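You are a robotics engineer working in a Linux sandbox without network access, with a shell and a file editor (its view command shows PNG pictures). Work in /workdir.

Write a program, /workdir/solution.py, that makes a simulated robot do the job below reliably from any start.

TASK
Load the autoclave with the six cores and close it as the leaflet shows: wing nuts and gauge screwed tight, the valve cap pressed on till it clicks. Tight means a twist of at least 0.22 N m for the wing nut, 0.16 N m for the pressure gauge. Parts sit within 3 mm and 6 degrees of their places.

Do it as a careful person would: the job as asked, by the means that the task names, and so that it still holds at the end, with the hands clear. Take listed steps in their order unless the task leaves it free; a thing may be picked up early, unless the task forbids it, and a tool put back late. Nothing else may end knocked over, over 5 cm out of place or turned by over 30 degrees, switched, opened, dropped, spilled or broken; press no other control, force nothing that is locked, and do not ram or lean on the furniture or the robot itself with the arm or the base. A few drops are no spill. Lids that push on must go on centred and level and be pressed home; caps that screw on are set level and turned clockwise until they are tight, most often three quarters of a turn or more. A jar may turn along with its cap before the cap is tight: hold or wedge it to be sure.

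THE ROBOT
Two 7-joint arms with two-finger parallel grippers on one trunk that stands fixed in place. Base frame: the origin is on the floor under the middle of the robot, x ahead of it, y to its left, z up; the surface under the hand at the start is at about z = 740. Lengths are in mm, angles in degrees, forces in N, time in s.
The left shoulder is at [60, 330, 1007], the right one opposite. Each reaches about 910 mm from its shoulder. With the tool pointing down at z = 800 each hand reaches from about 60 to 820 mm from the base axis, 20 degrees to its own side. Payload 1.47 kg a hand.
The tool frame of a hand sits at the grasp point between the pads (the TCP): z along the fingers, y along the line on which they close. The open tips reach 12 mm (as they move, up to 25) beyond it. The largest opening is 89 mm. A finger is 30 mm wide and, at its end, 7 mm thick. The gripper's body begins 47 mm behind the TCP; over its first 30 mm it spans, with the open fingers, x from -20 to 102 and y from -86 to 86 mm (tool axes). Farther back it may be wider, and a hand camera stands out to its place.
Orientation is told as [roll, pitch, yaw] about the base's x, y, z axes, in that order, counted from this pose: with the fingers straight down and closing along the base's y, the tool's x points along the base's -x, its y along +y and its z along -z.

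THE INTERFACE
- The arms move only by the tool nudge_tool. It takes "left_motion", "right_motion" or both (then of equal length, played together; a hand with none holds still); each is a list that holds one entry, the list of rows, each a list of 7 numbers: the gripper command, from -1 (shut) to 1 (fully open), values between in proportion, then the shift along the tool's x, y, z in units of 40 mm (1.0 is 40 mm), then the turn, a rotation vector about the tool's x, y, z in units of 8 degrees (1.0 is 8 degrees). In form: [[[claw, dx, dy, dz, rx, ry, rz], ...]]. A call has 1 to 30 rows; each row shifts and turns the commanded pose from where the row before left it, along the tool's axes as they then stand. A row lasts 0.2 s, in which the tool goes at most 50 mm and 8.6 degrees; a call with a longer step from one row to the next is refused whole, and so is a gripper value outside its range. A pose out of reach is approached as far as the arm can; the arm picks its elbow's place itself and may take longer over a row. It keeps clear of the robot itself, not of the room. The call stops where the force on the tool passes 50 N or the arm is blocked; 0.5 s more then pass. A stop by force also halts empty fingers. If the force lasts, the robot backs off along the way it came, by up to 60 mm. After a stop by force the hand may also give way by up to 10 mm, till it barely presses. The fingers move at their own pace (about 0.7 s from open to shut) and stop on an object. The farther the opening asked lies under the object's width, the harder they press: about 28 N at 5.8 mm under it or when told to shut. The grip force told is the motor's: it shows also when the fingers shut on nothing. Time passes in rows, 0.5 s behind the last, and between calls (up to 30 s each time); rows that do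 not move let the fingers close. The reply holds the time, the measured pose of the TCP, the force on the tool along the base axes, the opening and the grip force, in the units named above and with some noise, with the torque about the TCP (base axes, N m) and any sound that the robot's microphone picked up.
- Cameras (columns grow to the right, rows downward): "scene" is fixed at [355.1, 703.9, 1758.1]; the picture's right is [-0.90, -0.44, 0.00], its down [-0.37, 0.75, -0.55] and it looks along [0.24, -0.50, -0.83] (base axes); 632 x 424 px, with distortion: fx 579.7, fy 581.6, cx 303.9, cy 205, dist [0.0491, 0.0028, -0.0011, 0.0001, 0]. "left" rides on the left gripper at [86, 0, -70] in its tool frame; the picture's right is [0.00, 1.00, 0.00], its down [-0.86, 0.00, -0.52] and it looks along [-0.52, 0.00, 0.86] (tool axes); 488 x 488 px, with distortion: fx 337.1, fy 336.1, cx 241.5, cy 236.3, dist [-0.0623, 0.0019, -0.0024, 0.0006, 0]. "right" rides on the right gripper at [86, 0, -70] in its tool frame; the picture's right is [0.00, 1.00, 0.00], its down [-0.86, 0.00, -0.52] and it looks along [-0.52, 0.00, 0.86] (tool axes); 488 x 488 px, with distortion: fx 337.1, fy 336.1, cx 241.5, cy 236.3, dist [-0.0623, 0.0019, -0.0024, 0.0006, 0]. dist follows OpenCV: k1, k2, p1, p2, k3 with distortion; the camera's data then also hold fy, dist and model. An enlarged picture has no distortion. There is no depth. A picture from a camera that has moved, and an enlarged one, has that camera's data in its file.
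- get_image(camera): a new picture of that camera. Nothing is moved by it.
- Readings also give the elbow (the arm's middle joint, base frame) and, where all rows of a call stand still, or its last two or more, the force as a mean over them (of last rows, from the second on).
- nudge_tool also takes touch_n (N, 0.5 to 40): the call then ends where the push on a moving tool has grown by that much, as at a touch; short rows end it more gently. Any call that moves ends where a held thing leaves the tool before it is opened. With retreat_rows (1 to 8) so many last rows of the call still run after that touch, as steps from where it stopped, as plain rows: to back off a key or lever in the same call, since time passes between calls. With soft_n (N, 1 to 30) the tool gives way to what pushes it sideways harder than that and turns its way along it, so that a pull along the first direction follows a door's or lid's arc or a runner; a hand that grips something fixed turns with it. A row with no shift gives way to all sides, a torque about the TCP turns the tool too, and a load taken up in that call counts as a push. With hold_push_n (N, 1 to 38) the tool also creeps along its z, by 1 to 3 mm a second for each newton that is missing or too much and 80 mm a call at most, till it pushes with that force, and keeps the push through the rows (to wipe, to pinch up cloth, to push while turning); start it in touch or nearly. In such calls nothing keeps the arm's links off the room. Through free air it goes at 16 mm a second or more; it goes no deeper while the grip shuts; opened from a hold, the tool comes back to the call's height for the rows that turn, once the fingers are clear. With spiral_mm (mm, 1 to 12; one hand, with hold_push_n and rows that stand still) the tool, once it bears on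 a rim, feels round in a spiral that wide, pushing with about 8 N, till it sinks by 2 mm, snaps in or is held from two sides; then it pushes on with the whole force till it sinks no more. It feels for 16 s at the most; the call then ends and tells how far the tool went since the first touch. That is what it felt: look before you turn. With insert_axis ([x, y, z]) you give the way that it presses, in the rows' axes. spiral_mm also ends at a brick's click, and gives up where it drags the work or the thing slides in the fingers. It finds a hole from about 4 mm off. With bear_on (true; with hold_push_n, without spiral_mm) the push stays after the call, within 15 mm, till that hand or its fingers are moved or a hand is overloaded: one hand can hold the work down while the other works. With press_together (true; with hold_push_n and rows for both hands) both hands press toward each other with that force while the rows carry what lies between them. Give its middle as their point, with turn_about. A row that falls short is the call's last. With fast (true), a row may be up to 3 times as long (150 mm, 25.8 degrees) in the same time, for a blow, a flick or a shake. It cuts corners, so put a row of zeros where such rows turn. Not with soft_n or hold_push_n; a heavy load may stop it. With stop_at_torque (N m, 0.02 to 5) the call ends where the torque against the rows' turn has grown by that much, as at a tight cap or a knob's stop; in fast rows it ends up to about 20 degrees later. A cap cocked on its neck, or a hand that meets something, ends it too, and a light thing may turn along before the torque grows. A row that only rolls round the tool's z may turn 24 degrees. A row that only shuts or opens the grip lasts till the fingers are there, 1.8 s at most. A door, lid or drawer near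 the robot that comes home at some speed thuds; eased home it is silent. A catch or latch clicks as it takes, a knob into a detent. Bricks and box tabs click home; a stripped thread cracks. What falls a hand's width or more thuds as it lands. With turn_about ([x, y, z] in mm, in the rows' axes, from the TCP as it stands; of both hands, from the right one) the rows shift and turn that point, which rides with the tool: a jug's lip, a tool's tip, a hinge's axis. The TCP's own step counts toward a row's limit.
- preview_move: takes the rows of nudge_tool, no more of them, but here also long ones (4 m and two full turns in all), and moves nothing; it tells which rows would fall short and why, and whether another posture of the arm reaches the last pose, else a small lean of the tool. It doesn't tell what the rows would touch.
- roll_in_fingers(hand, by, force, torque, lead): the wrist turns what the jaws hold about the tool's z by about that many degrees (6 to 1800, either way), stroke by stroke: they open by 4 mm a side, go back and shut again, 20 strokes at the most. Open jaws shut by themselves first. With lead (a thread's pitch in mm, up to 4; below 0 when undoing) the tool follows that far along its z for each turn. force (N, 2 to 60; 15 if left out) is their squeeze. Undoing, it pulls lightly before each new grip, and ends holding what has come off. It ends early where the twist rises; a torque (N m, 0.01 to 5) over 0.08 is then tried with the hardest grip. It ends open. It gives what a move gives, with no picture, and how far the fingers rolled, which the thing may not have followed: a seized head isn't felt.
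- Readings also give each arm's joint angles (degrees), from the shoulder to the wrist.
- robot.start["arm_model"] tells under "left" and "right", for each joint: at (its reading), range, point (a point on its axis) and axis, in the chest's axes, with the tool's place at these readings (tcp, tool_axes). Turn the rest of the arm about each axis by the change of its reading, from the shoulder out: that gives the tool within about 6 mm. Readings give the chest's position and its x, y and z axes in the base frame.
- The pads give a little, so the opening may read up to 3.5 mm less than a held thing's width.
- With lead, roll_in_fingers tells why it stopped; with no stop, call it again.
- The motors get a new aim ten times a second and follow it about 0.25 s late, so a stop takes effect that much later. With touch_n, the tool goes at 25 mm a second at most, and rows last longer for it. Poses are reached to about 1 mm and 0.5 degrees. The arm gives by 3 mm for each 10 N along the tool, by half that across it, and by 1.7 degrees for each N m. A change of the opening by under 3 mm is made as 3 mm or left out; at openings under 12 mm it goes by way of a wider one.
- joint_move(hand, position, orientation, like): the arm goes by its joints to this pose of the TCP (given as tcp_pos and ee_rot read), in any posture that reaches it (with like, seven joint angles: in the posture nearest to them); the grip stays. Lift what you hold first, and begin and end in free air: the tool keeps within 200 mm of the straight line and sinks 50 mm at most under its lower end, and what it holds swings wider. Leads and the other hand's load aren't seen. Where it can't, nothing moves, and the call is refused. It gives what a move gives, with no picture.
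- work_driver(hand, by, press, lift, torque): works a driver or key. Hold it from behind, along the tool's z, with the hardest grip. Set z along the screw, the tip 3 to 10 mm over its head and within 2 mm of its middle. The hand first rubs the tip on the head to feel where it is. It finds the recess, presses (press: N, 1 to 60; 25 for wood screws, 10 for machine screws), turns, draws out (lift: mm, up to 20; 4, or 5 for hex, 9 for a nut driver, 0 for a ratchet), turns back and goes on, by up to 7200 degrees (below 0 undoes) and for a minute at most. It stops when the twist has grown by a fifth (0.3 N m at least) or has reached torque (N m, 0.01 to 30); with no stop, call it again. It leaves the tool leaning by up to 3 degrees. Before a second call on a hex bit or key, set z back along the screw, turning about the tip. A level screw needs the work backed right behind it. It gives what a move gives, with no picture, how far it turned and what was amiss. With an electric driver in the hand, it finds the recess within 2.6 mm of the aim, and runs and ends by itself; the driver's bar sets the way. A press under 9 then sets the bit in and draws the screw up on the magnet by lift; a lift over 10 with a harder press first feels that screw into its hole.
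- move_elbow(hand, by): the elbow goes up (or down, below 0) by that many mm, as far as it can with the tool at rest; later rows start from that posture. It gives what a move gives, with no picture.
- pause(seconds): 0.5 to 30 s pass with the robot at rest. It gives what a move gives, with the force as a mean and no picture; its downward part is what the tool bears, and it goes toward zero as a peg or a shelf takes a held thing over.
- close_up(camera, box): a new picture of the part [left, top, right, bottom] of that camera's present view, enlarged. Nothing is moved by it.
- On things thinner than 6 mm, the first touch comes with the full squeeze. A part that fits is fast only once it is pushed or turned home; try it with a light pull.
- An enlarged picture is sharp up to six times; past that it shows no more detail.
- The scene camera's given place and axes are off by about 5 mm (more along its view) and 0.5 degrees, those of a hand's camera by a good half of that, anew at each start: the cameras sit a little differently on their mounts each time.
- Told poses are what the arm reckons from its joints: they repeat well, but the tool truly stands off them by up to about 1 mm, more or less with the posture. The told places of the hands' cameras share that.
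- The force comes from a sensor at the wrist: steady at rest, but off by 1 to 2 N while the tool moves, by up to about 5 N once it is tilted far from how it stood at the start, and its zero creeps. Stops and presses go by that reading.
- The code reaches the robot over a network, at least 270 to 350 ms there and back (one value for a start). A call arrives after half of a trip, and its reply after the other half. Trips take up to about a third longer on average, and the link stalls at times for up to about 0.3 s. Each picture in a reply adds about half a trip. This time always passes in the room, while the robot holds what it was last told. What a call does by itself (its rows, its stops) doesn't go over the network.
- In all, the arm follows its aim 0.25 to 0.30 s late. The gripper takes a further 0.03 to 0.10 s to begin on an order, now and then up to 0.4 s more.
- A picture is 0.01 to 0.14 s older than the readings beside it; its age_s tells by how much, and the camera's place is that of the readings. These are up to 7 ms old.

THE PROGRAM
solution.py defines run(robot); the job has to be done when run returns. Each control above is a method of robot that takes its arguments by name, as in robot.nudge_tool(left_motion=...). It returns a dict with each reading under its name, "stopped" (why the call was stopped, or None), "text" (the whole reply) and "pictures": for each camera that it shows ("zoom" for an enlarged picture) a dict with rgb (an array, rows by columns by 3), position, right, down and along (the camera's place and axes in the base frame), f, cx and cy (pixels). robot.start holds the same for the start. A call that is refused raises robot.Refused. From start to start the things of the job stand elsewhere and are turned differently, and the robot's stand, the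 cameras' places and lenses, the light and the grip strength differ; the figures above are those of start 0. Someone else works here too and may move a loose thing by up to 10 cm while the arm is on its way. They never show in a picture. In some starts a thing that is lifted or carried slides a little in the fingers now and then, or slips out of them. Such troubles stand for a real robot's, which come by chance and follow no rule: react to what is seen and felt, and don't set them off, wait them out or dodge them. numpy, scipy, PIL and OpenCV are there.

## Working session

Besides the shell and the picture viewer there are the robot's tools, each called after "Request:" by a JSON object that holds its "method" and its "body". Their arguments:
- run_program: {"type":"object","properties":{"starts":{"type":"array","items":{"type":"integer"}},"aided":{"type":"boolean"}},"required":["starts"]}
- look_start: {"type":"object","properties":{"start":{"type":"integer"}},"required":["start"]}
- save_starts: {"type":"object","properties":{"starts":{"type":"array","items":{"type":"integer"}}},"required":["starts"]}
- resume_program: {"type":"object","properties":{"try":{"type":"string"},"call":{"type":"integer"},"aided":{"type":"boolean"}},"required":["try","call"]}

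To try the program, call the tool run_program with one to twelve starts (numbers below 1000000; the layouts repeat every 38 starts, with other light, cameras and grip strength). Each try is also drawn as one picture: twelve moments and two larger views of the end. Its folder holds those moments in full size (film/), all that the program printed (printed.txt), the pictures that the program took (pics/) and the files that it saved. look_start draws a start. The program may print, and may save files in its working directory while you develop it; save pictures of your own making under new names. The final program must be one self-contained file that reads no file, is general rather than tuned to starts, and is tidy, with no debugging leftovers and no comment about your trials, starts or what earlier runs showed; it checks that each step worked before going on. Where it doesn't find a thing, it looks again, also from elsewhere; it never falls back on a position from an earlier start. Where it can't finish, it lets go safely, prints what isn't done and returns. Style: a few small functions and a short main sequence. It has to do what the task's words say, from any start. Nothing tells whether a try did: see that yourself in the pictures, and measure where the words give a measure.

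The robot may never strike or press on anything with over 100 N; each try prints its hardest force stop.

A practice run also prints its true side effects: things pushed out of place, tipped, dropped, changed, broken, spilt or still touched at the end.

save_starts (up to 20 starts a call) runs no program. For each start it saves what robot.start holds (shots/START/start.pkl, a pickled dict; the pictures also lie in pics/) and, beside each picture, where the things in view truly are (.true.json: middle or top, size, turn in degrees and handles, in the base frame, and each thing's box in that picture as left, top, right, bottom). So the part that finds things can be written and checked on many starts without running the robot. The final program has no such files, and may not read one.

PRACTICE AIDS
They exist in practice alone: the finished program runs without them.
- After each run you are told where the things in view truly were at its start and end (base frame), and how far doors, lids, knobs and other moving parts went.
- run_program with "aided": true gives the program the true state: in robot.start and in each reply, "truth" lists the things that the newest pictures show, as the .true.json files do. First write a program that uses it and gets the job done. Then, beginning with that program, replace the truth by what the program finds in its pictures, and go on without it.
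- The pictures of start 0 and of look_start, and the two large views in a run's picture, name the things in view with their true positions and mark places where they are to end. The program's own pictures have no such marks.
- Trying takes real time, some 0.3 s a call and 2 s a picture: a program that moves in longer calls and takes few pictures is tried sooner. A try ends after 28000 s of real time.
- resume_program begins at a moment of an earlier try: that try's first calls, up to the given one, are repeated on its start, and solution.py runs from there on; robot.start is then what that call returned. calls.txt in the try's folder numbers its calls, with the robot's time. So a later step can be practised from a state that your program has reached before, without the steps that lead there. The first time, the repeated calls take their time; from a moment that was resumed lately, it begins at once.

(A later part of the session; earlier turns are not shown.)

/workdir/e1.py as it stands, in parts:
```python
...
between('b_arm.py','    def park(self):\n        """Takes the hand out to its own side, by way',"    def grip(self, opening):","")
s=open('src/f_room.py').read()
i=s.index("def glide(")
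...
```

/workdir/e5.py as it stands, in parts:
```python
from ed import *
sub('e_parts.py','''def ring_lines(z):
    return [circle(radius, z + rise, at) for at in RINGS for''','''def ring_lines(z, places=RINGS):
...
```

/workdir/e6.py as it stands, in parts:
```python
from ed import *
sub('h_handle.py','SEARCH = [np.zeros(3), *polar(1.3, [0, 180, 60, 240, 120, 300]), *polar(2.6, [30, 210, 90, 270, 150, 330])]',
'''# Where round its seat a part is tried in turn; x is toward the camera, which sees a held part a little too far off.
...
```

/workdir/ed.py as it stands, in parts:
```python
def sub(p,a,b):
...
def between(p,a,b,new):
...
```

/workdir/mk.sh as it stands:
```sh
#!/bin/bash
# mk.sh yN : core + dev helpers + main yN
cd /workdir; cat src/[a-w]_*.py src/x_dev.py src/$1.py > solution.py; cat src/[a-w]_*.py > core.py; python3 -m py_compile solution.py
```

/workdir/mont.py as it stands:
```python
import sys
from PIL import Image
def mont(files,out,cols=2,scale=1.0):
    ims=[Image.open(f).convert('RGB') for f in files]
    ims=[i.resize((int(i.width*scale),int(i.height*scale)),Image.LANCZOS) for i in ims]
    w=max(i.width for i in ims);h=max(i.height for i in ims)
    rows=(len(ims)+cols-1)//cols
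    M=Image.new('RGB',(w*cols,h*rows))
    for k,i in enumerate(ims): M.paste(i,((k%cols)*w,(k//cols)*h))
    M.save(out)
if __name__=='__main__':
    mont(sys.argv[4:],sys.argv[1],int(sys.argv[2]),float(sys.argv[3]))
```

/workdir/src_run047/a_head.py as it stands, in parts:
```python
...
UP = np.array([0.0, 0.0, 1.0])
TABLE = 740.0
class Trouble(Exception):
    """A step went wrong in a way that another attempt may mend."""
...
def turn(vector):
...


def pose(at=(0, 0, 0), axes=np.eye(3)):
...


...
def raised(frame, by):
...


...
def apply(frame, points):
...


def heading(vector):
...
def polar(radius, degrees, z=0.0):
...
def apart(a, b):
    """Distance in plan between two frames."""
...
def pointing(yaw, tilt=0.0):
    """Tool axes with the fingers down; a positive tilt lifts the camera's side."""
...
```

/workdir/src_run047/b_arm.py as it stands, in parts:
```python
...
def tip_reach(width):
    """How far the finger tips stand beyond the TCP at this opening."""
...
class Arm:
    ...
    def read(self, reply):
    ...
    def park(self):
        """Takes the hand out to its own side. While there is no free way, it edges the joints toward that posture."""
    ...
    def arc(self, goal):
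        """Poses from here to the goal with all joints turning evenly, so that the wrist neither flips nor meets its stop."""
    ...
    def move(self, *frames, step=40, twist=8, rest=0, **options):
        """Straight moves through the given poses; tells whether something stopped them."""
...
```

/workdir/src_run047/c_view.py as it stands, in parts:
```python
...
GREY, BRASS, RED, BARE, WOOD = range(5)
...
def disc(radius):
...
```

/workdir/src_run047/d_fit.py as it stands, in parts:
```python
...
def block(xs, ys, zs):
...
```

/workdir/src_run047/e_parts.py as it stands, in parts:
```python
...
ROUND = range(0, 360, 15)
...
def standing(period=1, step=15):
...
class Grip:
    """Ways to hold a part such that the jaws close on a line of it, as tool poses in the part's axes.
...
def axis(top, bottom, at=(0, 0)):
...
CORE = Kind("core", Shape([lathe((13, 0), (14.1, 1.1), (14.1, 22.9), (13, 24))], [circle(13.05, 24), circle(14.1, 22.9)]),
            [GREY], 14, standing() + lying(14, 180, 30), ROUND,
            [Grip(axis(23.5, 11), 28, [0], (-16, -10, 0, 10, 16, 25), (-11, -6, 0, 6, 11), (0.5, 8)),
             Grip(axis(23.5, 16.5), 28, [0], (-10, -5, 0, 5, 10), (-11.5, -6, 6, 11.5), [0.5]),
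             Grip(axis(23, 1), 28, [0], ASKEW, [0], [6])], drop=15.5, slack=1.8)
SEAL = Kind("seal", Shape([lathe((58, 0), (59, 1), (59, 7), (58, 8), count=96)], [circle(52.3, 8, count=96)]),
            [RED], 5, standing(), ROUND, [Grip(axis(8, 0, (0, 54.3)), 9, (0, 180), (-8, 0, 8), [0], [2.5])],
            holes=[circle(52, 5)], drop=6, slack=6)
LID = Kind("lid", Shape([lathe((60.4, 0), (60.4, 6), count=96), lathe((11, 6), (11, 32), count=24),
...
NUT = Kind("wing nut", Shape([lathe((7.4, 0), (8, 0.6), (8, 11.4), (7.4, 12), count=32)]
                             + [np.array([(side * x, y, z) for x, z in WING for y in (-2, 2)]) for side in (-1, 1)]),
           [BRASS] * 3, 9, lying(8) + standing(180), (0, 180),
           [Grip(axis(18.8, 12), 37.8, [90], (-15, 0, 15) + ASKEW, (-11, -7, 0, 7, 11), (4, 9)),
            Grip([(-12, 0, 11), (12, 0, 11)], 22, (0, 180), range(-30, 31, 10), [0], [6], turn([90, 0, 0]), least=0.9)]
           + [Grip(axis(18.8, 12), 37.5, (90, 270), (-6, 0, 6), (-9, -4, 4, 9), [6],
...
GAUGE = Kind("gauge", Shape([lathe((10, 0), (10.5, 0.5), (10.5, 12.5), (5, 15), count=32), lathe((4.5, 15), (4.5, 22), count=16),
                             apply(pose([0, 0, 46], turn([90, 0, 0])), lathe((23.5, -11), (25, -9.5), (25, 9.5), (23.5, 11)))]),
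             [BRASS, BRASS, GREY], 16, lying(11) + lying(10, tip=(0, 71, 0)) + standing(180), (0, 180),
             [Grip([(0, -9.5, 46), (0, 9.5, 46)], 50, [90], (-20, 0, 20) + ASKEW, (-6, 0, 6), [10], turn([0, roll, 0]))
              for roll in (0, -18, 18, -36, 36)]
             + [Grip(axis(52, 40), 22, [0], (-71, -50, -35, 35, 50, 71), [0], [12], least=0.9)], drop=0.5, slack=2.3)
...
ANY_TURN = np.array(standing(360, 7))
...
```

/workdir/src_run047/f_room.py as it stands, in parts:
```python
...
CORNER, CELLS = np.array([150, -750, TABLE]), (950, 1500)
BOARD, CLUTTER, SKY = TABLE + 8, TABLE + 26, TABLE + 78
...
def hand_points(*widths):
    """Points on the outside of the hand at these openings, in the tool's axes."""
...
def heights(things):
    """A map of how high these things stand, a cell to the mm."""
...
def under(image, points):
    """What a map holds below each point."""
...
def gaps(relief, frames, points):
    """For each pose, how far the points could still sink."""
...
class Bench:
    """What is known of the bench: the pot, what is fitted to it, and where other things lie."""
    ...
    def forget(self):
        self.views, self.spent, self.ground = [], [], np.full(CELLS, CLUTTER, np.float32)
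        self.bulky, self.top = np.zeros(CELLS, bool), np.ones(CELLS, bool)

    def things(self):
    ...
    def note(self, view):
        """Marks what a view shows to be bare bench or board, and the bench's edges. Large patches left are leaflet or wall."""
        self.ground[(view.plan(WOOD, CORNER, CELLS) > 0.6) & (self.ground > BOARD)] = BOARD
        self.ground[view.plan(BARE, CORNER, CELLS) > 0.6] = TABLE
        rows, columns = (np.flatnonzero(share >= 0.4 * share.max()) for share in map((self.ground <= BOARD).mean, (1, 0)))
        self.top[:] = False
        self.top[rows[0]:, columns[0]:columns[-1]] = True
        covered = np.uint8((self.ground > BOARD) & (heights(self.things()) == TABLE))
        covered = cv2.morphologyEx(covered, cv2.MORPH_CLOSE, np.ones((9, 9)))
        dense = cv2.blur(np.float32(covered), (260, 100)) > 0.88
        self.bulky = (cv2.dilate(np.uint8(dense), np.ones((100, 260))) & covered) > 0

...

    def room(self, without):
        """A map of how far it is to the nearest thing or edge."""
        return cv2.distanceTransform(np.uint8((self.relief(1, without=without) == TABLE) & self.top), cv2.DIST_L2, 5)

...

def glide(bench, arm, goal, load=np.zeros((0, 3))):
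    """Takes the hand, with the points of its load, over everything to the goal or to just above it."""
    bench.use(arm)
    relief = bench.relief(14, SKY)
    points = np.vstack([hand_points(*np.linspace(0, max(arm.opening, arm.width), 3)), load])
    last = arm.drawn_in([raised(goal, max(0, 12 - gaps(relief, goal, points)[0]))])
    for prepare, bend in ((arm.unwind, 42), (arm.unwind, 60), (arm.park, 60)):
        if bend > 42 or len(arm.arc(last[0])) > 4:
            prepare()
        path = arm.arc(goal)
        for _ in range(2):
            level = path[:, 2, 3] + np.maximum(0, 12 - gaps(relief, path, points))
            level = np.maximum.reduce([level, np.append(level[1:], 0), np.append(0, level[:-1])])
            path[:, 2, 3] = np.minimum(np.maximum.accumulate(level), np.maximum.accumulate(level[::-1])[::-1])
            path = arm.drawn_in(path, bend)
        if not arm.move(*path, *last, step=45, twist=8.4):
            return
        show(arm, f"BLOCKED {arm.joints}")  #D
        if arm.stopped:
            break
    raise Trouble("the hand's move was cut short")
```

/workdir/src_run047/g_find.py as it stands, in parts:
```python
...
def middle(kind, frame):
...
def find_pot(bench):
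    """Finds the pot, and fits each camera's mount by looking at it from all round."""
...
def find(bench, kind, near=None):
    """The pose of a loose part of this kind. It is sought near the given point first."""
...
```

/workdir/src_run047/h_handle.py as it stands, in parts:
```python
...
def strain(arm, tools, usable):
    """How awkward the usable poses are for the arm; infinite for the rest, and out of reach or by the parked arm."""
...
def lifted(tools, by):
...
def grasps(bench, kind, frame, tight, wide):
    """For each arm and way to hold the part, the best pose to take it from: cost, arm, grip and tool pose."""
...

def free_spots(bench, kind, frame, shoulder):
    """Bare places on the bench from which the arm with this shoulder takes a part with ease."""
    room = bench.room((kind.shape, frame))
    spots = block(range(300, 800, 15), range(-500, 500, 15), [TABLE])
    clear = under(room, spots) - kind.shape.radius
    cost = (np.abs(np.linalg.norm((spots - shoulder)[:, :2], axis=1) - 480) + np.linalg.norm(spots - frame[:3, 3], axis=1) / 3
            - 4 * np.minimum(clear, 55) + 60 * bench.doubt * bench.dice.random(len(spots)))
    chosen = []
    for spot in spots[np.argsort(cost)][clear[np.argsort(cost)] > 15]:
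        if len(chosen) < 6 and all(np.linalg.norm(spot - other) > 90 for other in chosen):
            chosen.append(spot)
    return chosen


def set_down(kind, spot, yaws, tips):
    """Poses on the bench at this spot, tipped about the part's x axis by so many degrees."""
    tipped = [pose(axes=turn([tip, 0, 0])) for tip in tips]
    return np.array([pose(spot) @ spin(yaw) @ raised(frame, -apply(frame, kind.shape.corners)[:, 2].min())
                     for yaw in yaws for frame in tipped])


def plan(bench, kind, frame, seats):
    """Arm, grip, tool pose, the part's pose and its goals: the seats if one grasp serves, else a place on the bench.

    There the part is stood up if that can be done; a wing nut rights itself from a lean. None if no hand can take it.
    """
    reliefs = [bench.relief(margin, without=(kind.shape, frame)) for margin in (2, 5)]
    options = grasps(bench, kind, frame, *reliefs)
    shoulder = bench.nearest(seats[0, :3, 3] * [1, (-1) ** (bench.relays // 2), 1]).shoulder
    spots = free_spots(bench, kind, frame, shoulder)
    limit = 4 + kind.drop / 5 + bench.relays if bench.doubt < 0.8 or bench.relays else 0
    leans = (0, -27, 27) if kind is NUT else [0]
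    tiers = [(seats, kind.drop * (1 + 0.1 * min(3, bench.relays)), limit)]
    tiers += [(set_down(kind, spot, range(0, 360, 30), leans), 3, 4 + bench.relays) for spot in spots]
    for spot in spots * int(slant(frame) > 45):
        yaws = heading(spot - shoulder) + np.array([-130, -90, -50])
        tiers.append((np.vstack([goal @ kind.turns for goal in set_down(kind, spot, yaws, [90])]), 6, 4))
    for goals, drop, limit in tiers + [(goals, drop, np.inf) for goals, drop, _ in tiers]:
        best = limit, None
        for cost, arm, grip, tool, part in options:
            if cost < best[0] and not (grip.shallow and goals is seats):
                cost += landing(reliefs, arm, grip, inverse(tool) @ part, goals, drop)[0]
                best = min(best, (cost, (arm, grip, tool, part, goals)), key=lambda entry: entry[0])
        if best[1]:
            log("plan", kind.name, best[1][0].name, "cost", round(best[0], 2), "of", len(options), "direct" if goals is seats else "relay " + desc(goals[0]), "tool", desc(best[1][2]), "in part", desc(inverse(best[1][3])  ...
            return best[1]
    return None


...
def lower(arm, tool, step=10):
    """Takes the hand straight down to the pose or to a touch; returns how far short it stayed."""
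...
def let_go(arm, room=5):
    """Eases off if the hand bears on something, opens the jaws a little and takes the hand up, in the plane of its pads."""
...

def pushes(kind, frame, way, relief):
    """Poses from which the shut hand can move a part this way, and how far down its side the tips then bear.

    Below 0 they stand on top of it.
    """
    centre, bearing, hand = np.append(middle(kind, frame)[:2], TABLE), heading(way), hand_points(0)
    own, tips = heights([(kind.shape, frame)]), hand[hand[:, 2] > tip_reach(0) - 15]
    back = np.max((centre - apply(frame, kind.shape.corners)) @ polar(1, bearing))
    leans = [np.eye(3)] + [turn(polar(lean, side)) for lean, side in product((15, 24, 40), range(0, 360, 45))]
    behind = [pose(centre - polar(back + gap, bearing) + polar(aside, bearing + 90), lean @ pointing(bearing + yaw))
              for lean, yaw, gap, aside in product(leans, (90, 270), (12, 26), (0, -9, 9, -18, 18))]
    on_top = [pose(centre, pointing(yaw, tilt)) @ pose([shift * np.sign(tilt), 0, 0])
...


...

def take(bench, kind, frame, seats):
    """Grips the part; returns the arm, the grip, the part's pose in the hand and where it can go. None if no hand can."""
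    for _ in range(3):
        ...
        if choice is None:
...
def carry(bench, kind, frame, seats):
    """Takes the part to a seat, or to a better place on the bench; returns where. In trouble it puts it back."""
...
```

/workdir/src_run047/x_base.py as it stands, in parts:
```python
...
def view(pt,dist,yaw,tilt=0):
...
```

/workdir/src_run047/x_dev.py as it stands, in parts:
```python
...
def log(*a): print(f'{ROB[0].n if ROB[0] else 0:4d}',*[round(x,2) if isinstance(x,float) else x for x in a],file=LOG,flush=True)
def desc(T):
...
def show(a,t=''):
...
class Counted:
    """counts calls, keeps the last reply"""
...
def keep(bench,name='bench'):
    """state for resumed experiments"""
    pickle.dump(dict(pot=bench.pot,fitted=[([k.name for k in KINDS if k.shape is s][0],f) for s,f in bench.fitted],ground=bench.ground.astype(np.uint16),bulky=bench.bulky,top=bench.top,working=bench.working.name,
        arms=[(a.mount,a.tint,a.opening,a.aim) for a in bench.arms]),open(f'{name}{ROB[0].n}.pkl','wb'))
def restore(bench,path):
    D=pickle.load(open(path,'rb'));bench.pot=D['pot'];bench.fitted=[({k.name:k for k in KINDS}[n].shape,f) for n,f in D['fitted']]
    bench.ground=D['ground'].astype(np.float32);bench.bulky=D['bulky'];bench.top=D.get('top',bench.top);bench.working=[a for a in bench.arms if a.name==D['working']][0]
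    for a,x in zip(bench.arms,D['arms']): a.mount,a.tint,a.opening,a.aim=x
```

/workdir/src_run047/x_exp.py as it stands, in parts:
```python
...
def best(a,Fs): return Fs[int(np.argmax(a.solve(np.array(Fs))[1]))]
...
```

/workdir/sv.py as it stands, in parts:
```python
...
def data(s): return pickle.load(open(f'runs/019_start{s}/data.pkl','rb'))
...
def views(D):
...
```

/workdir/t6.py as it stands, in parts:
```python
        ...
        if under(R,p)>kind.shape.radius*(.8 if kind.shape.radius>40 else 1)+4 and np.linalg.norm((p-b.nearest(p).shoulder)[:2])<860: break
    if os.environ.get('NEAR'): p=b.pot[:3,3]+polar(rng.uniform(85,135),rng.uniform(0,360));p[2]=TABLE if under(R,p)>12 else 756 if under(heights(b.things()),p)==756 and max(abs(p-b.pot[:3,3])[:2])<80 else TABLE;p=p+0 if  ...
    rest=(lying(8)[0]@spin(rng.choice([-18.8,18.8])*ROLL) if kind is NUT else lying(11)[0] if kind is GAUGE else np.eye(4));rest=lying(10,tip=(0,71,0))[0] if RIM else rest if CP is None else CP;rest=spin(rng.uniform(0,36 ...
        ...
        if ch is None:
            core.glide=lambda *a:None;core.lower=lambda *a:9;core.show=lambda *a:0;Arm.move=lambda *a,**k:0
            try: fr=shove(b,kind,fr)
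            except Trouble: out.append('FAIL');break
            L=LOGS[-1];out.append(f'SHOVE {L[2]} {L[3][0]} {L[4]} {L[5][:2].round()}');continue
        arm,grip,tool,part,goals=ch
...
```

```bash
cd /workdir; cat > e7.py <<'E'
from ed import *
# core: either end up; far seal grip
sub('e_parts.py','''drop=15.5, slack=1.8)
''','''drop=15.5, slack=1.8)
CORE.turns = np.vstack([CORE.turns, pose(24 * UP, turn([180, 0, 0])) @ CORE.turns])
''')
sub('e_parts.py','''[RED], 5, standing(), ROUND, [Grip(axis(8, 0, (0, 54.3)), 9, (0, 180), (-8, 0, 8), [0], [2.5])],
''','''[RED], 5, standing(), ROUND, [Grip(axis(8, 0, (0, 54.3)), 9, (0, 180), (-8, 0, 8), [0], [2.5]),
                                          Grip(axis(8, 0, (0, 54.3)), 9, (0, 180), (25, 40, 55), [11], [4], shallow=True)],
''')
# roof map and low, level carrying
sub('f_room.py','''        self.bulky, self.top = np.zeros(CELLS, bool), np.ones(CELLS, bool)
''','''        self.roof, self.bulky, self.top = np.full(CELLS, SKY, np.float32), np.zeros(CELLS, bool), np.ones(CELLS, bool)
''')
sub('f_room.py','''Large patches left are leaflet or wall."""
''','''Large patches left are leaflet or wall.

        The roof is how high things can stand at most, since the bench was seen through the air over them.
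        """
        for level in (60, 45, 30):
            through = sum(view.plan(colour, CORNER + level * UP, CELLS) for colour in (BARE, WOOD)) > 0.6
            self.roof[through & (self.roof > TABLE + level)] = TABLE + level
''')
sub('f_room.py','''    def room(self, without):''','''    def lowest_way(self):
        """What a load has to pass over; it is carried low so that it can't fall far."""
        return self.relief(14, cv2.dilate(np.where(self.ground > BOARD, self.roof, np.float32(TABLE + 30)), disc(14)))

    def room(self, without):''')
sub('f_room.py','''def glide(bench''','''def steadied(path):
    """A path for a load: low, not swinging back toward the bench's edge and, for a nearly upright hand, not tilting."""
    least = path[[0, -1], :3, 3].min(0)
    path[:, 0, 3], path[1:-1, 2, 3] = np.maximum(path[:, 0, 3], least[0]), least[2]
    if path[[0, -1], 2, 2].max() < -0.89:
        ups = np.linspace(path[0, 2, :3], path[-1, 2, :3], len(path))
        path[:, :3, :3] = path[:, :3, :3] @ turn(np.degrees(np.cross(ups, path[:, 2, :3])))
    return path


def glide(bench''')
sub('f_room.py','''    relief = bench.relief(14, SKY)
    points = np.vstack([hand''','''    relief = bench.lowest_way() if len(load) else bench.relief(14, SKY)
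    points = np.vstack([hand''')
sub('f_room.py','''        path = arm.arc(goal)
''','''        path = steadied(arm.arc(goal)) if len(load) else arm.arc(goal)
''')
# spots
between('h_handle.py','def free_spots','def set_down','''def free_spots(bench, kind, frame, shoulder):
    """Bare places well inside the bench from which the arm with this shoulder takes a part with ease; then one close by."""
    spots = block(range(300, 800, 15), range(-500, 500, 15), [TABLE])
    clear, way = under(bench.room((kind.shape, frame)), spots) - kind.shape.radius, np.linalg.norm(spots - frame[:3, 3], axis=1)
    inside = under(cv2.distanceTransform(np.uint8(bench.top), cv2.DIST_L2, 5), spots)
    cost = (np.abs(np.linalg.norm((spots - shoulder)[:, :2], axis=1) - 480) + way / 3 - 4 * np.minimum(clear, 55)
            - 2 * np.minimum(inside, 170) + 60 * bench.doubt * bench.dice.random(len(spots)) + 1e4 * (clear < 15))
    chosen = []
    for spot in spots[np.argsort(cost)[:np.sum(clear >= 15)]]:
        if len(chosen) < 6 and all(np.linalg.norm(spot - other) > 90 for other in chosen):
            chosen.append(spot)
    return chosen + [spots[np.argmin(cost + 2 * way)]]


''')
sub('h_handle.py','''        best = limit, None
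        for cost, arm, grip, tool, part in options:
            if cost < best[0] and not (grip.shallow and goals is seats):''','''        best, long_way = (limit, None), goals is seats or apart(goals[0], frame) > 40 * limit
        for cost, arm, grip, tool, part in options:
            if cost < best[0] and not (grip.shallow and long_way):''')
# pinch and drag
between('h_handle.py','def pushes','def take','''def pushes(kind, frame, way, relief, width):
    """Poses from which a hand this far open can move a part this way, and how far down its side the tips then bear.

    An open hand pinches it. A shut one pushes from behind or, where the figure is below 0, stands on top of it.
    """
    centre, bearing, shut = np.append(middle(kind, frame)[:2], TABLE), heading(way), hand_points(0)
    own, tips = heights([(kind.shape, frame)]), shut[shut[:, 2] > tip_reach(0) - 15]
    back = np.max((centre - apply(frame, kind.shape.corners)) @ polar(1, bearing))
    leans = [np.eye(3)] + [turn(polar(lean, side)) for lean, side in product((15, 24, 40), range(0, 360, 45))]
    behind = [pose(centre - polar(back + gap, bearing) + polar(aside, bearing + 90), lean @ pointing(bearing + yaw))
              for lean, yaw, gap, aside in product(leans, (90, 270), (12, 26), (0, -9, 9, -18, 18)) if not width]
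    over = [pose(centre, pointing(yaw, tilt)) @ pose([shift * np.sign(tilt), 0, 0])
            for yaw, tilt, shift in product(range(0, 360, 10), (-45, -25, 0, 14, 19, 30, 45, 55, 65), (15, 9 if width else 21))]
    tools, hand = np.array(behind + over) @ pose([0, 0, -tip_reach(0)]), hand_points(*{0, width})
    clear = [gaps(relief, pose(share * way) @ tools, hand) for share in np.linspace(0, 1, 6)]
    tools = lifted(tools, 2 - np.min(clear + [gaps(cv2.dilate(own, disc(3)), tools, hand_points(width))], axis=0))
    bite = -gaps(cv2.erode(own, disc(1)), pose(polar(0 if width else back + 15, bearing)) @ tools, tips)
    usable = bite > 5 if width else (bite > 2.5) | (gaps(cv2.erode(own, disc(3)), tools, tips) < 3)
    return tools[usable], np.where(bite > 2.5, np.minimum(bite, 14), -25)[usable]


def shove(bench, kind, frame):
    """Slides a part that no hand can take toward open bench; returns about where it is then."""
    relief, room = bench.relief(2, without=(kind.shape, frame)), bench.room((kind.shape, frame))
    centre, options = middle(kind, frame), []
    for way in polar(np.tile([75, 40], 12), range(0, 360, 15)):
        track = centre + np.outer(np.linspace(0.2, 1, 9), way)
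        uphill = under(relief, track).max() > apply(frame, kind.shape.corners)[:, 2].min() + 5
        if uphill or not under(room, track[-1]) or centre[0] + 1.6 * way[0] < min(centre[0], bench.pot[0, 3] - 190):
            continue
        gain = min(under(room, track[-1]), 90) / 12 + np.linalg.norm(way) / 15 - 2 * bench.doubt * bench.dice.random()
        gain += 10 * bool(grasps(bench, kind, pose(0.7 * way) @ frame, relief, relief))
        for width in (0, min(89, 2 * kind.shape.radius + 12)):
            tools, bites = pushes(kind, frame, way, relief, width)
            for arm in bench.arms:
                costs = sum(strain(arm, pose(shift) @ tools, True) for shift in (0 * way, way, 100 * UP)) - bites / 4
                costs += np.linalg.norm(centre + way - arm.shoulder) / 20 - gain - 2 * bool(width)
                options += [(cost, arm, tool, bite, way, width) for cost, tool, bite in zip(costs, tools, bites)]
    cost, arm, tool, bite, way, width = min(options, key=lambda option: option[0], default=[np.inf] * 6)
    if not np.isfinite(cost):
        raise Trouble(f"the {kind.name} lies where no hand can take it")
    log("shove", kind.name, round(cost, 2), arm.name, desc(tool), way, bite, width)  #D
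    arm.opening = width
    glide(bench, arm, tool)
    lower(arm, tool if bite > 0 else raised(tool, -8))
    arm.grip(0)
    manner = {"touch_n": 12} if bite > 0 else {"hold_push_n": 5, "insert_axis": (-arm.aim[2, :3]).tolist()}
    arm.move(pose(way) @ arm.aim, step=3, **manner)
    show(arm, "  shoved")  #D
    arm.move(pose(2 * UP - 0.1 * way) @ arm.aim, step=3)
    let_go(arm, 12)
    return pose(0.8 * way) @ frame


''')
sub('x_dev.py','top=bench.top,working','top=bench.top,roof=bench.roof.astype(np.uint16),working')
sub('x_dev.py',"bench.top=D.get('top',bench.top);","bench.top=D.get('top',bench.top);bench.roof=D.get('roof',bench.roof).astype(np.float32);")
E
python3 e7.py; sed -i "s/bench.top=D.get('top',bench.top);/bench.top=D.get('top',bench.top);bench.roof=D.get('roof',bench.roof).astype(np.float32);/" off.py; ./mk.sh y9
cat > t22.py <<'E'
from off import *
import sv
ims=[]
for s in (0,2,7,12):
    D=sv.data(s);A,S,C=sv.views(D);b=Bench(Rb);t=time.time()
    for v in S: b.note(v)
    print(time.time()-t,len(S))
    b.pot=pose([{0:547,2:497,7:597,12:549}[s],{0:59,2:10,7:9,12:10}[s],840])
    r=b.lowest_way();im=cv2.applyColorMap(np.uint8(np.clip((r-TABLE)*2.2,0,255)),cv2.COLORMAP_JET);im[(b.ground>BOARD)]//=2
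    ims.append(cv2.resize(im[::-1,::-1][150:900,100:1400],None,fx=.38,fy=.38))
cv2.imwrite('v/a.png',np.vstack([np.hstack(ims[:2]),np.hstack(ims[2:])]))
E
python3 t22.py
```

```text
0.3777439594268799 6
0.5263192653656006 6
0.6235811710357666 6
0.5712070465087891 6
```

View /workdir/v/a.png

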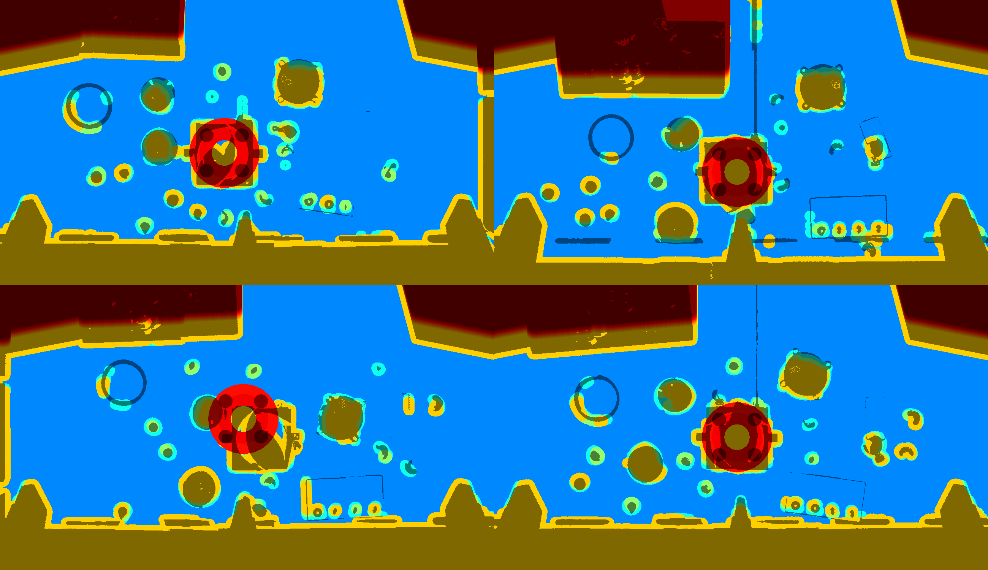

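```bash
cd /workdir; python3 - <<'E'
import cv2,numpy as np
ims=[]
for s in (2,7,12,0,5,16):
    a=cv2.imread(f'shots/{s}/pics/000_right.png');ims.append(cv2.resize(a,(330,330)))
cv2.imwrite('v/a.png',np.vstack([np.hstack(ims[:3]),np.hstack(ims[3:])]))
E
ls runs/047_start2/*look_gauge* runs/047_start2/*look_washer* | head; python3 mont.py v/b.png 3 0.6 $(ls runs/047_start2/*look_gauge* | head -1) $(ls runs/047_start2/*look_washer* | head -1) $(ls runs/041_start12/*look_gauge* | head -1)
```

```text
runs/047_start2/0575_look_washer.jpg
runs/047_start2/0617_look_washer.jpg
runs/047_start2/0651_look_washer.jpg
runs/047_start2/0694_look_washer.jpg
runs/047_start2/1364_look_gauge.jpg
```

View /workdir/v/b.png

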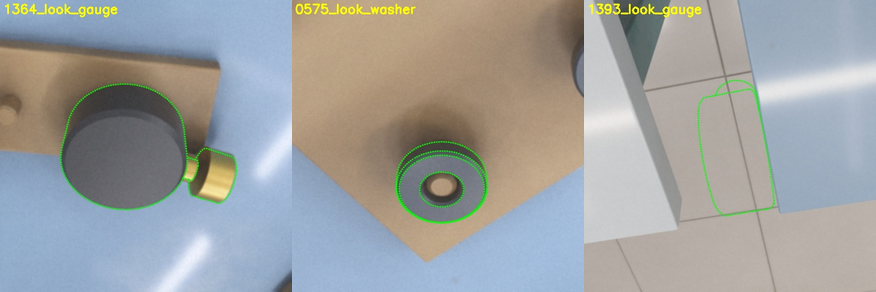

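View /workdir/v/a.png

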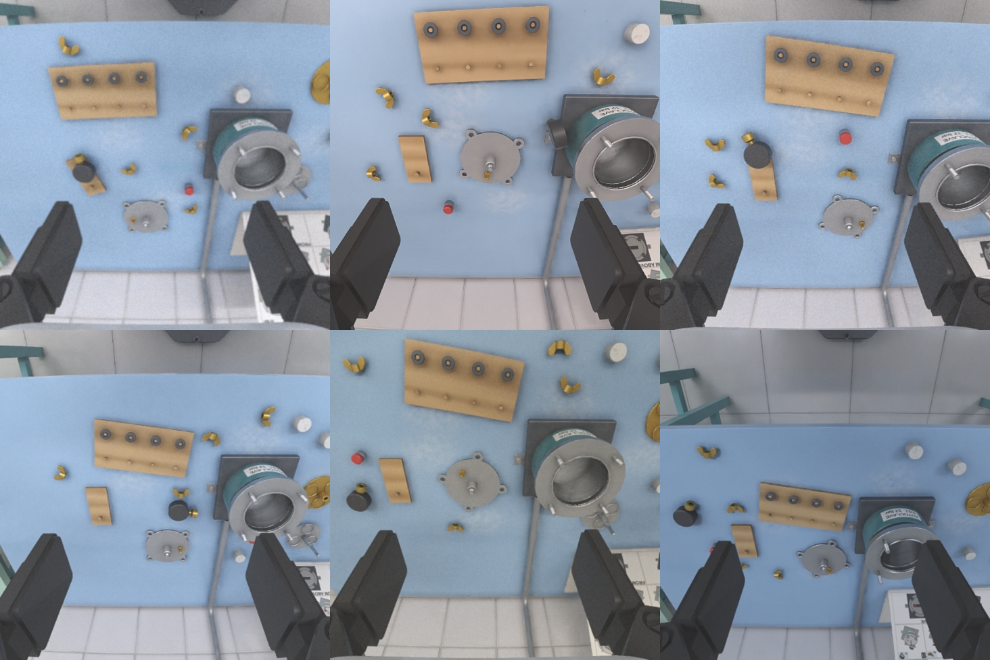

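```bash
cd /workdir; python3 - <<'E'
from ed import *
sub('f_room.py','''        return self.relief(14, cv2.dilate(np.where(self.ground > BOARD, self.roof, np.float32(TABLE + 30)), disc(14)))
''','''        taken = (self.ground > BOARD) & self.top.any(1, keepdims=True)
        return self.relief(14, cv2.dilate(np.where(taken, self.roof, np.float32(TABLE + 30)), disc(14)))
''')
E
./mk.sh y9; sed -n 50,70p t6.py; (time python3 t6.py rolled 8 1) 2>&1 | cut -c1-220 & (time python3 t6.py corel 8 2) 2>&1 | cut -c1-220 > v/o2.txt; wait; cat v/o2.txt
```

```text
        fr=goal;b.relays+=1
        if kind is NUT: fr=fr@spin(18.8) if slant(fr)>45 else pose([*fr[:2,3],TABLE])@spin(heading(fr[:3,0]));out[-1]+=' LIE' if slant(fr)>45 else ' UP%.0f'%slant(goal)
    else: out.append('LOOP')
    print(b.pot[:2,3],p[:2].round(),round(np.linalg.norm((p-b.nearest(p).shoulder)[:2])),' | '.join(out),f'{time.time()-t:.0f}s',flush=True)
[547.   9.] [ 520. -373.] 462 r g3 c3.5 t10/63 r-3 UP27 | r g0 c-0.0 t0/0 r-3 1s
[547. -91.] [ 467. -259.] 413 r g2 c3.8 t10/63 r-3 UP27 | r g0 c-0.0 t0/0 r-3 1s
[547.   9.] [ 449. -329.] 389 r g1 c1.7 t1/160 r299 LIE | l g2 c2.3 t10/63 r-3 UP27 | l g0 c-0.0 t0/0 r-3 1s
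[547. -91.] [ 764. -295.] 705 r g2 c2.0 t10/63 r-3 UP27 | r g0 c-0.0 t0/0 r-3 1s
[547.  59.] [ 567. -113.] 552 r g3 c2.3 t10/63 r-3 UP27 | l g0 c-0.0 t0/0 r-3 1s
[497.  59.] [ 398. -330.] 338 r g2 c2.7 t10/63 r-3 UP27 | l g0 c0.0 t0/0 r-3 1s
[597.   9.] [ 418. -388.] 363 r g2 c3.9 t10/63 r-3 UP27 | r g0 c-0.0 t0/0 r-3 1s
[647. -41.] [ 752. -427.] 699 r g3 c1.6 t10/63 r-3 UP27 | r g0 c-0.0 t0/0 r-3 1s

real	0m6.877s
user	0m6.528s
sys	0m0.196s
[647. -41.] [699. 284.] 641 l g2 c0.0 t0/0 r-3 d12 | l g2 c3.2 t59/32 r2 d17 | l g1 c4.0 t10/10 r12 d6 5s
[547. 109.] [454. 394.] 400 l g2 c3.3 t59/32 r2 d17 | l g1 c4.0 t10/10 r12 d6 2s
[547. -91.] [630.  60.] 631 r g2 c2.7 t58/32 r2 d17 | l g1 c4.5 t10/10 r12 d6 3s
[547. 109.] [636. 242.] 583 l g2 c0.0 t0/0 r-3 d12 | l g2 c3.4 t59/32 r2 d17 | l g1 c4.5 t10/10 r12 d6 4s
[547. -41.] [729. 311.] 669 l g2 c0.2 t0/0 r-3 d12 | l g2 c3.5 t59/32 r2 d17 | r g1 c4.6 t10/10 r13 d6 5s
[597. 109.] [592. 414.] 538 l g2 c3.1 t59/32 r2 d17 | l g1 c4.5 t10/10 r12 d6 2s
[547. -91.] [726. 206.] 677 l g2 c3.1 t58/32 r2 d17 | l g1 c4.5 t10/10 r12 d6 3s
[497.   9.] [463. 213.] 419 l g2 c3.6 t59/32 r2 d17 | r g1 c4.6 t10/10 r13 d6 3s

real	0m28.188s
user	0m25.490s
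sys	0m2.439s
```

```bash
cd /workdir; python3 - <<'E'
s=open('t6.py').read()
s=s.replace("    if os.environ.get('NEAR')","    if os.environ.get('FAR'): p=np.array([60,330*side,TABLE])+polar(rng.uniform(790,870),rng.uniform(-8,8))\n    if os.environ.get('NEAR')")
s=s.replace("out.append(f'SHOVE {L[2]} {L[3][0]} {L[4]} {L[5][:2].round()}')","out.append(f'SHOVE {L[2]} {L[3][0]} {L[4][L[4].index(\"sl\"):]} {L[5][:2].round()} b{L[6]:.0f} w{L[7]:.0f}')")
s=s.replace("core.glide=lambda *a:None;","core.glide=lambda *a:None;core.let_go=lambda *a:None;")
open('t6.py','w').write(s)
E
export FAR=1; (for k in gauge nut seal; do echo $k; python3 t6.py $k 5 1; done) 2>&1 | cut -c1-220 > v/o1.txt & (for k in lid carrier shelf rolled low; do echo $k; python3 t6.py $k 3 2; done) 2>&1 | cut -c1-220 > v/o2.txt; wait; cat v/o1.txt v/o2.txt
```

```text
gauge
[547.   9.] [ 887. -440.] 834 r g1 c1.4 t35/57 r-3 1s
[647.   9.] [ 872. -333.] 813 r g4 c1.8 t58/47 r-3 1s
[597. 109.] [ 893. -232.] 839 SHOVE 14.52 r sl135@40 hx-140] [-65. -38.] b14 w86 | r g3 c1.3 t35/35 r-1 | r g0 c1.4 t35/55 r-3 60s
[597.   9.] [ 891. -327.] 831 r g4 c1.7 t45/55 r-3 2s
[497. -91.] [ 914. -244.] 859 r g2 c2.1 t45/48 r-3 1s
nut
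[547.   9.] [ 883. -319.] 823 r g0 c2.3 t35/55 r-3 1s
[497. 109.] [ 865. -383.] 806 r g0 c2.7 t35/55 r-3 1s
[497. -41.] [ 892. -382.] 833 SHOVE 24.01 r sl135@-40 hx-40] [-75.   0.] b14 w53 | SHOVE 9.59 r sl161@20 hx20] [-75.   0.] b14 w53 | r g0 c1.8 t35/55 r-3 100s
[497.   9.] [ 916. -441.] 863 SHOVE 27.59 r sl125@20 hx20] [-75.   0.] b14 w53 | SHOVE 11.72 r sl150@30 hx30] [-75.   0.] b14 w53 | r g0 c1.3 t45/45 r-3 98s
[647.   9.] [ 896. -386.] 838 SHOVE 24.38 r sl135@30 hx30] [-75.   0.] b14 w53 | SHOVE 9.78 r sl161@20 hx20] [-75.   0.] b14 w53 | r g0 c2.0 t35/55 r-3 98s
seal
[547.   9.] [875. 313.] 815 l g1 c2.6 t25/25 r2 | l g0 c1.6 t0/0 r2 1s
[647. -41.] [874. 396.] 816 l g1 c2.6 t25/25 r2 | l g0 c1.6 t0/0 r2 1s
[497.   9.] [872. 327.] 813 l g1 c2.6 t25/25 r2 | l g0 c1.6 t0/0 r2 1s
[497.  59.] [869. 253.] 812 l g1 c2.6 t25/25 r2 | l g0 c1.6 t0/0 r2 1s
[547.   9.] [893. 428.] 839 l g1 c3.2 t40/40 r2 | l g0 c1.6 t0/0 r2 1s
lid
[647. -41.] [ 859. -430.] 805 r g0 c0.8 t30/30 r-3 | r g0 c0.3 t0/0 r-3 1s
[547. -41.] [ 883. -299.] 824 r g0 c0.8 t30/30 r-3 0s
[647.  59.] [ 911. -373.] 852 SHOVE 15.71 r sl125@30 hx30] [-75.   0.] b14 w89 | r g0 c0.8 t30/30 r-3 47s
carrier
[647. -41.] [859. 230.] 805 l g0 c0.7 t30/30 r-3 0s
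[547. -41.] [883. 361.] 824 l g0 c0.8 t30/30 r-3 0s
[647.  59.] [911. 287.] 852 SHOVE 15.44 l sl125@30 hx30] [-75.   0.] b14 w89 | l g0 c0.7 t30/30 r-3 46s
shelf
[647. -41.] [859. 230.] 805 l g0 c1.8 t30/30 r-1 0s
[547. -41.] [883. 361.] 824 l g0 c1.8 t30/30 r-1 0s
[647.  59.] [886. 421.] 831 l g0 c3.3 t30/30 r-1 0s
rolled
[647. -41.] [ 905. -404.] 848 SHOVE 25.57 r sl125@30 hx30] [-75.   0.] b14 w53 | SHOVE 20.54 r sl155@-40 hx140] [-75.   0.] b14 w53 | SHOVE 7.37 r sl166@20 hx20] [-75.   0.] b14 w53 | r g2 c1.6 t10/63 r-3 UP27 | r g0 c0.
[497. -41.] [ 883. -299.] 824 SHOVE 13.39 r sl135@-40 hx-40] [-75.   0.] b14 w53 | r g1 c0.6 t19/0 r-3 LIE | l g1 c0.9 t9/10 r-0 LIE | r g2 c2.1 t10/63 r-3 UP27 | r g0 c-0.0 t0/0 r-3 50s
[647.  59.] [ 919. -264.] 861 SHOVE 27.95 r sl125@30 hx30] [-75.   0.] b14 w53 | SHOVE 11.51 r sl150@-30 hx-30] [-75.   0.] b14 w53 | r g2 c2.0 t10/63 r-3 UP27 | r g0 c0.1 t15/15 r-3 97s
low
[647. -41.] [859. 230.] 805 l g0 c0.4 t25/25 r-3 d11 | l g1 c4.0 t10/10 r12 d6 5s
[547. -41.] [883. 361.] 824 l g0 c0.9 t25/25 r-1 d16 | r g1 c4.6 t10/10 r13 d6 4s
[647.  59.] [886. 421.] 831 l g2 c1.6 t32/32 r-1 d15 | l g1 c4.9 t10/10 r15 d6 3s
```

```bash
cd /workdir; cat > src/y15.py <<'E'


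def run(robot):
    bench = Bench(Counted(robot))
    find_pot(bench)
    def put(kind, seats):
        near = None
        for _ in range(4):
            goal, done = carry(bench, kind, find(bench, kind, near), seats)
            near = middle(kind, goal)
            if done: return near
    for kind, spot, tips in ((NUT, [880, -470, TABLE], [90]), (SEAL, [865, -500, TABLE], [0]), (GAUGE, [900, -400, TABLE], [90])):
        try:
            bench.relays = 3
            SEAL.grips[1].shallow = False
            near = put(kind, set_down(kind, spot, range(0, 360, 15), tips))
            SEAL.grips[1].shallow = True
            bench.relays = 0
            log("PUT", kind.name, near)
            if kind is SEAL:
                goal, done = carry(bench, kind, find(bench, kind, near), bench.pot @ ANY_TURN)
                find(bench, kind, middle(kind, goal))
            else:
                for _ in range(2):
                    near = middle(kind, shove(bench, kind, find(bench, kind, near)))
                find(bench, kind, near)
        except (Trouble, Lost) as e:
            log("TROUBLE", e)
            let_go(bench.working)
    bench.working.park()
E
./mk.sh y15
```

```text
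(no output)
```

Request:
{"method": "run_program", "body": {"starts": [15,16]}}

```text
start 15: the program ran to its end; ended at 1420 s after 676 calls; force stops 0; side effects: none; picture: runs/048_start15/film.png
truly, at the start (base frame, mm): lower carrier middle [704.0, 220.0, 779.0], turned -173.0 degrees; core shelf middle [517.0, 212.0, 754.0], turned -72.0 degrees; concrete core middle [654.0, 521.0, 752.0], turned -19.0 degrees; concrete core middle [465.0, 318.0, 752.0], turned -76.0 degrees; concrete core middle [583.0, 454.0, 752.0], turned -153.0 degrees; concrete core middle [540.0, 310.0, 752.0], turned -114.0 degrees; concrete core middle [501.0, 78.0, 752.0], turned 159.0 degrees; concrete core middle [527.0, 377.0, 752.0], turned 177.0 degrees; red seal middle [800.0, 386.0, 744.0], turned -83.0 degrees; autoclave lid middle [767.0, -170.0, 760.0], turned -54.0 degrees; thick washer middle [492.0, -104.0, 757.0], turned -85.0 degrees; thick washer middle [496.0, -154.0, 757.0], turned -85.0 degrees; thick washer middle [501.0, -203.0, 757.0], turned -85.0 degrees; thick washer middle [505.0, -253.0, 757.0], turned -85.0 degrees; wing nut middle [429.0, -167.0, 748.0], turned 179.0 degrees; wing nut middle [430.0, -6.0, 748.0], turned 14.0 degrees
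truly, at the end (base frame, mm): lower carrier middle [704.0, 220.0, 779.0], turned -173.0 degrees; core shelf middle [517.0, 212.0, 754.0], turned -72.0 degrees; concrete core middle [654.0, 521.0, 752.0], turned -19.0 degrees; concrete core middle [465.0, 318.0, 752.0], turned -76.0 degrees; concrete core middle [583.0, 454.0, 752.0], turned -153.0 degrees; concrete core middle [540.0, 310.0, 752.0], turned -114.0 degrees; concrete core middle [501.0, 78.0, 752.0], turned 159.0 degrees; concrete core middle [527.0, 377.0, 752.0], turned 177.0 degrees; red seal middle [648.0, 61.0, 844.0], turned -42.0 degrees; autoclave lid middle [767.0, -170.0, 760.0], turned -54.0 degrees; thick washer middle [492.0, -104.0, 757.0], turned -85.0 degrees; wing nut middle [741.0, -515.0, 747.0], turned -41.0 degrees; wing nut middle [430.0, -6.0, 748.0], turned 14.0 degrees; wing nut middle [753.0, -385.0, 748.0], turned -48.0 degrees; wing nut middle [803.0, -345.0, 748.0], turned -87.0 degrees; pressure gauge middle [772.0, -457.0, 751.0], turned -88.0 degrees

start 16: the program ran to its end; ended at 1578 s after 746 calls; force stops 0; side effects: none; picture: runs/048_start16/film.png
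truly, at the start (base frame, mm): lower carrier middle [787.0, 174.0, 779.0], turned -9.0 degrees; core shelf middle [575.0, 271.0, 754.0], turned 69.0 degrees; concrete core middle [545.0, 370.0, 752.0], turned 4.0 degrees; concrete core middle [612.0, 492.0, 752.0], turned 2.0 degrees; concrete core middle [450.0, 72.0, 752.0], turned -106.0 degrees; concrete core middle [485.0, 169.0, 752.0], turned -44.0 degrees; concrete core middle [740.0, 282.0, 752.0], turned 123.0 degrees; concrete core middle [611.0, 420.0, 752.0], turned -165.0 degrees; red seal middle [761.0, 433.0, 744.0], turned -76.0 degrees; autoclave lid middle [766.0, -105.0, 760.0], turned 26.0 degrees; thick washer middle [578.0, -72.0, 757.0], turned -100.0 degrees; thick washer middle [570.0, -121.0, 757.0], turned -100.0 degrees; thick washer middle [561.0, -170.0, 757.0], turned -100.0 degrees; thick washer middle [553.0, -220.0, 757.0], turned -100.0 degrees; wing nut middle [592.0, -308.0, 748.0], turned 93.0 degrees; wing nut middle [453.0, -336.0, 748.0], turned -98.0 degrees
truly, at the end (base frame, mm): lower carrier middle [791.0, 124.0, 779.0], turned -9.0 degrees; core shelf middle [575.0, 271.0, 754.0], turned 69.0 degrees; concrete core middle [545.0, 370.0, 752.0], turned 4.0 degrees; concrete core middle [612.0, 492.0, 752.0], turned 2.0 degrees; concrete core middle [450.0, 72.0, 752.0], turned -106.0 degrees; concrete core middle [485.0, 169.0, 752.0], turned -44.0 degrees; concrete core middle [740.0, 282.0, 752.0], turned 123.0 degrees; concrete core middle [611.0, 420.0, 752.0], turned -165.0 degrees; red seal middle [647.0, 59.0, 844.0], turned 29.0 degrees; autoclave lid middle [766.0, -105.0, 760.0], turned 26.0 degrees; thick washer middle [578.0, -72.0, 757.0], turned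 -100.0 degrees; thick washer middle [570.0, -121.0, 757.0], turned -100.0 degrees; thick washer middle [561.0, -170.0, 757.0], turned -100.0 degrees; thick washer middle [553.0, -220.0, 757.0], turned -100.0 degrees; wing nut middle [592.0, -308.0, 748.0], turned 93.0 degrees; wing nut middle [453.0, -336.0, 748.0], turned -98.0 degrees
```

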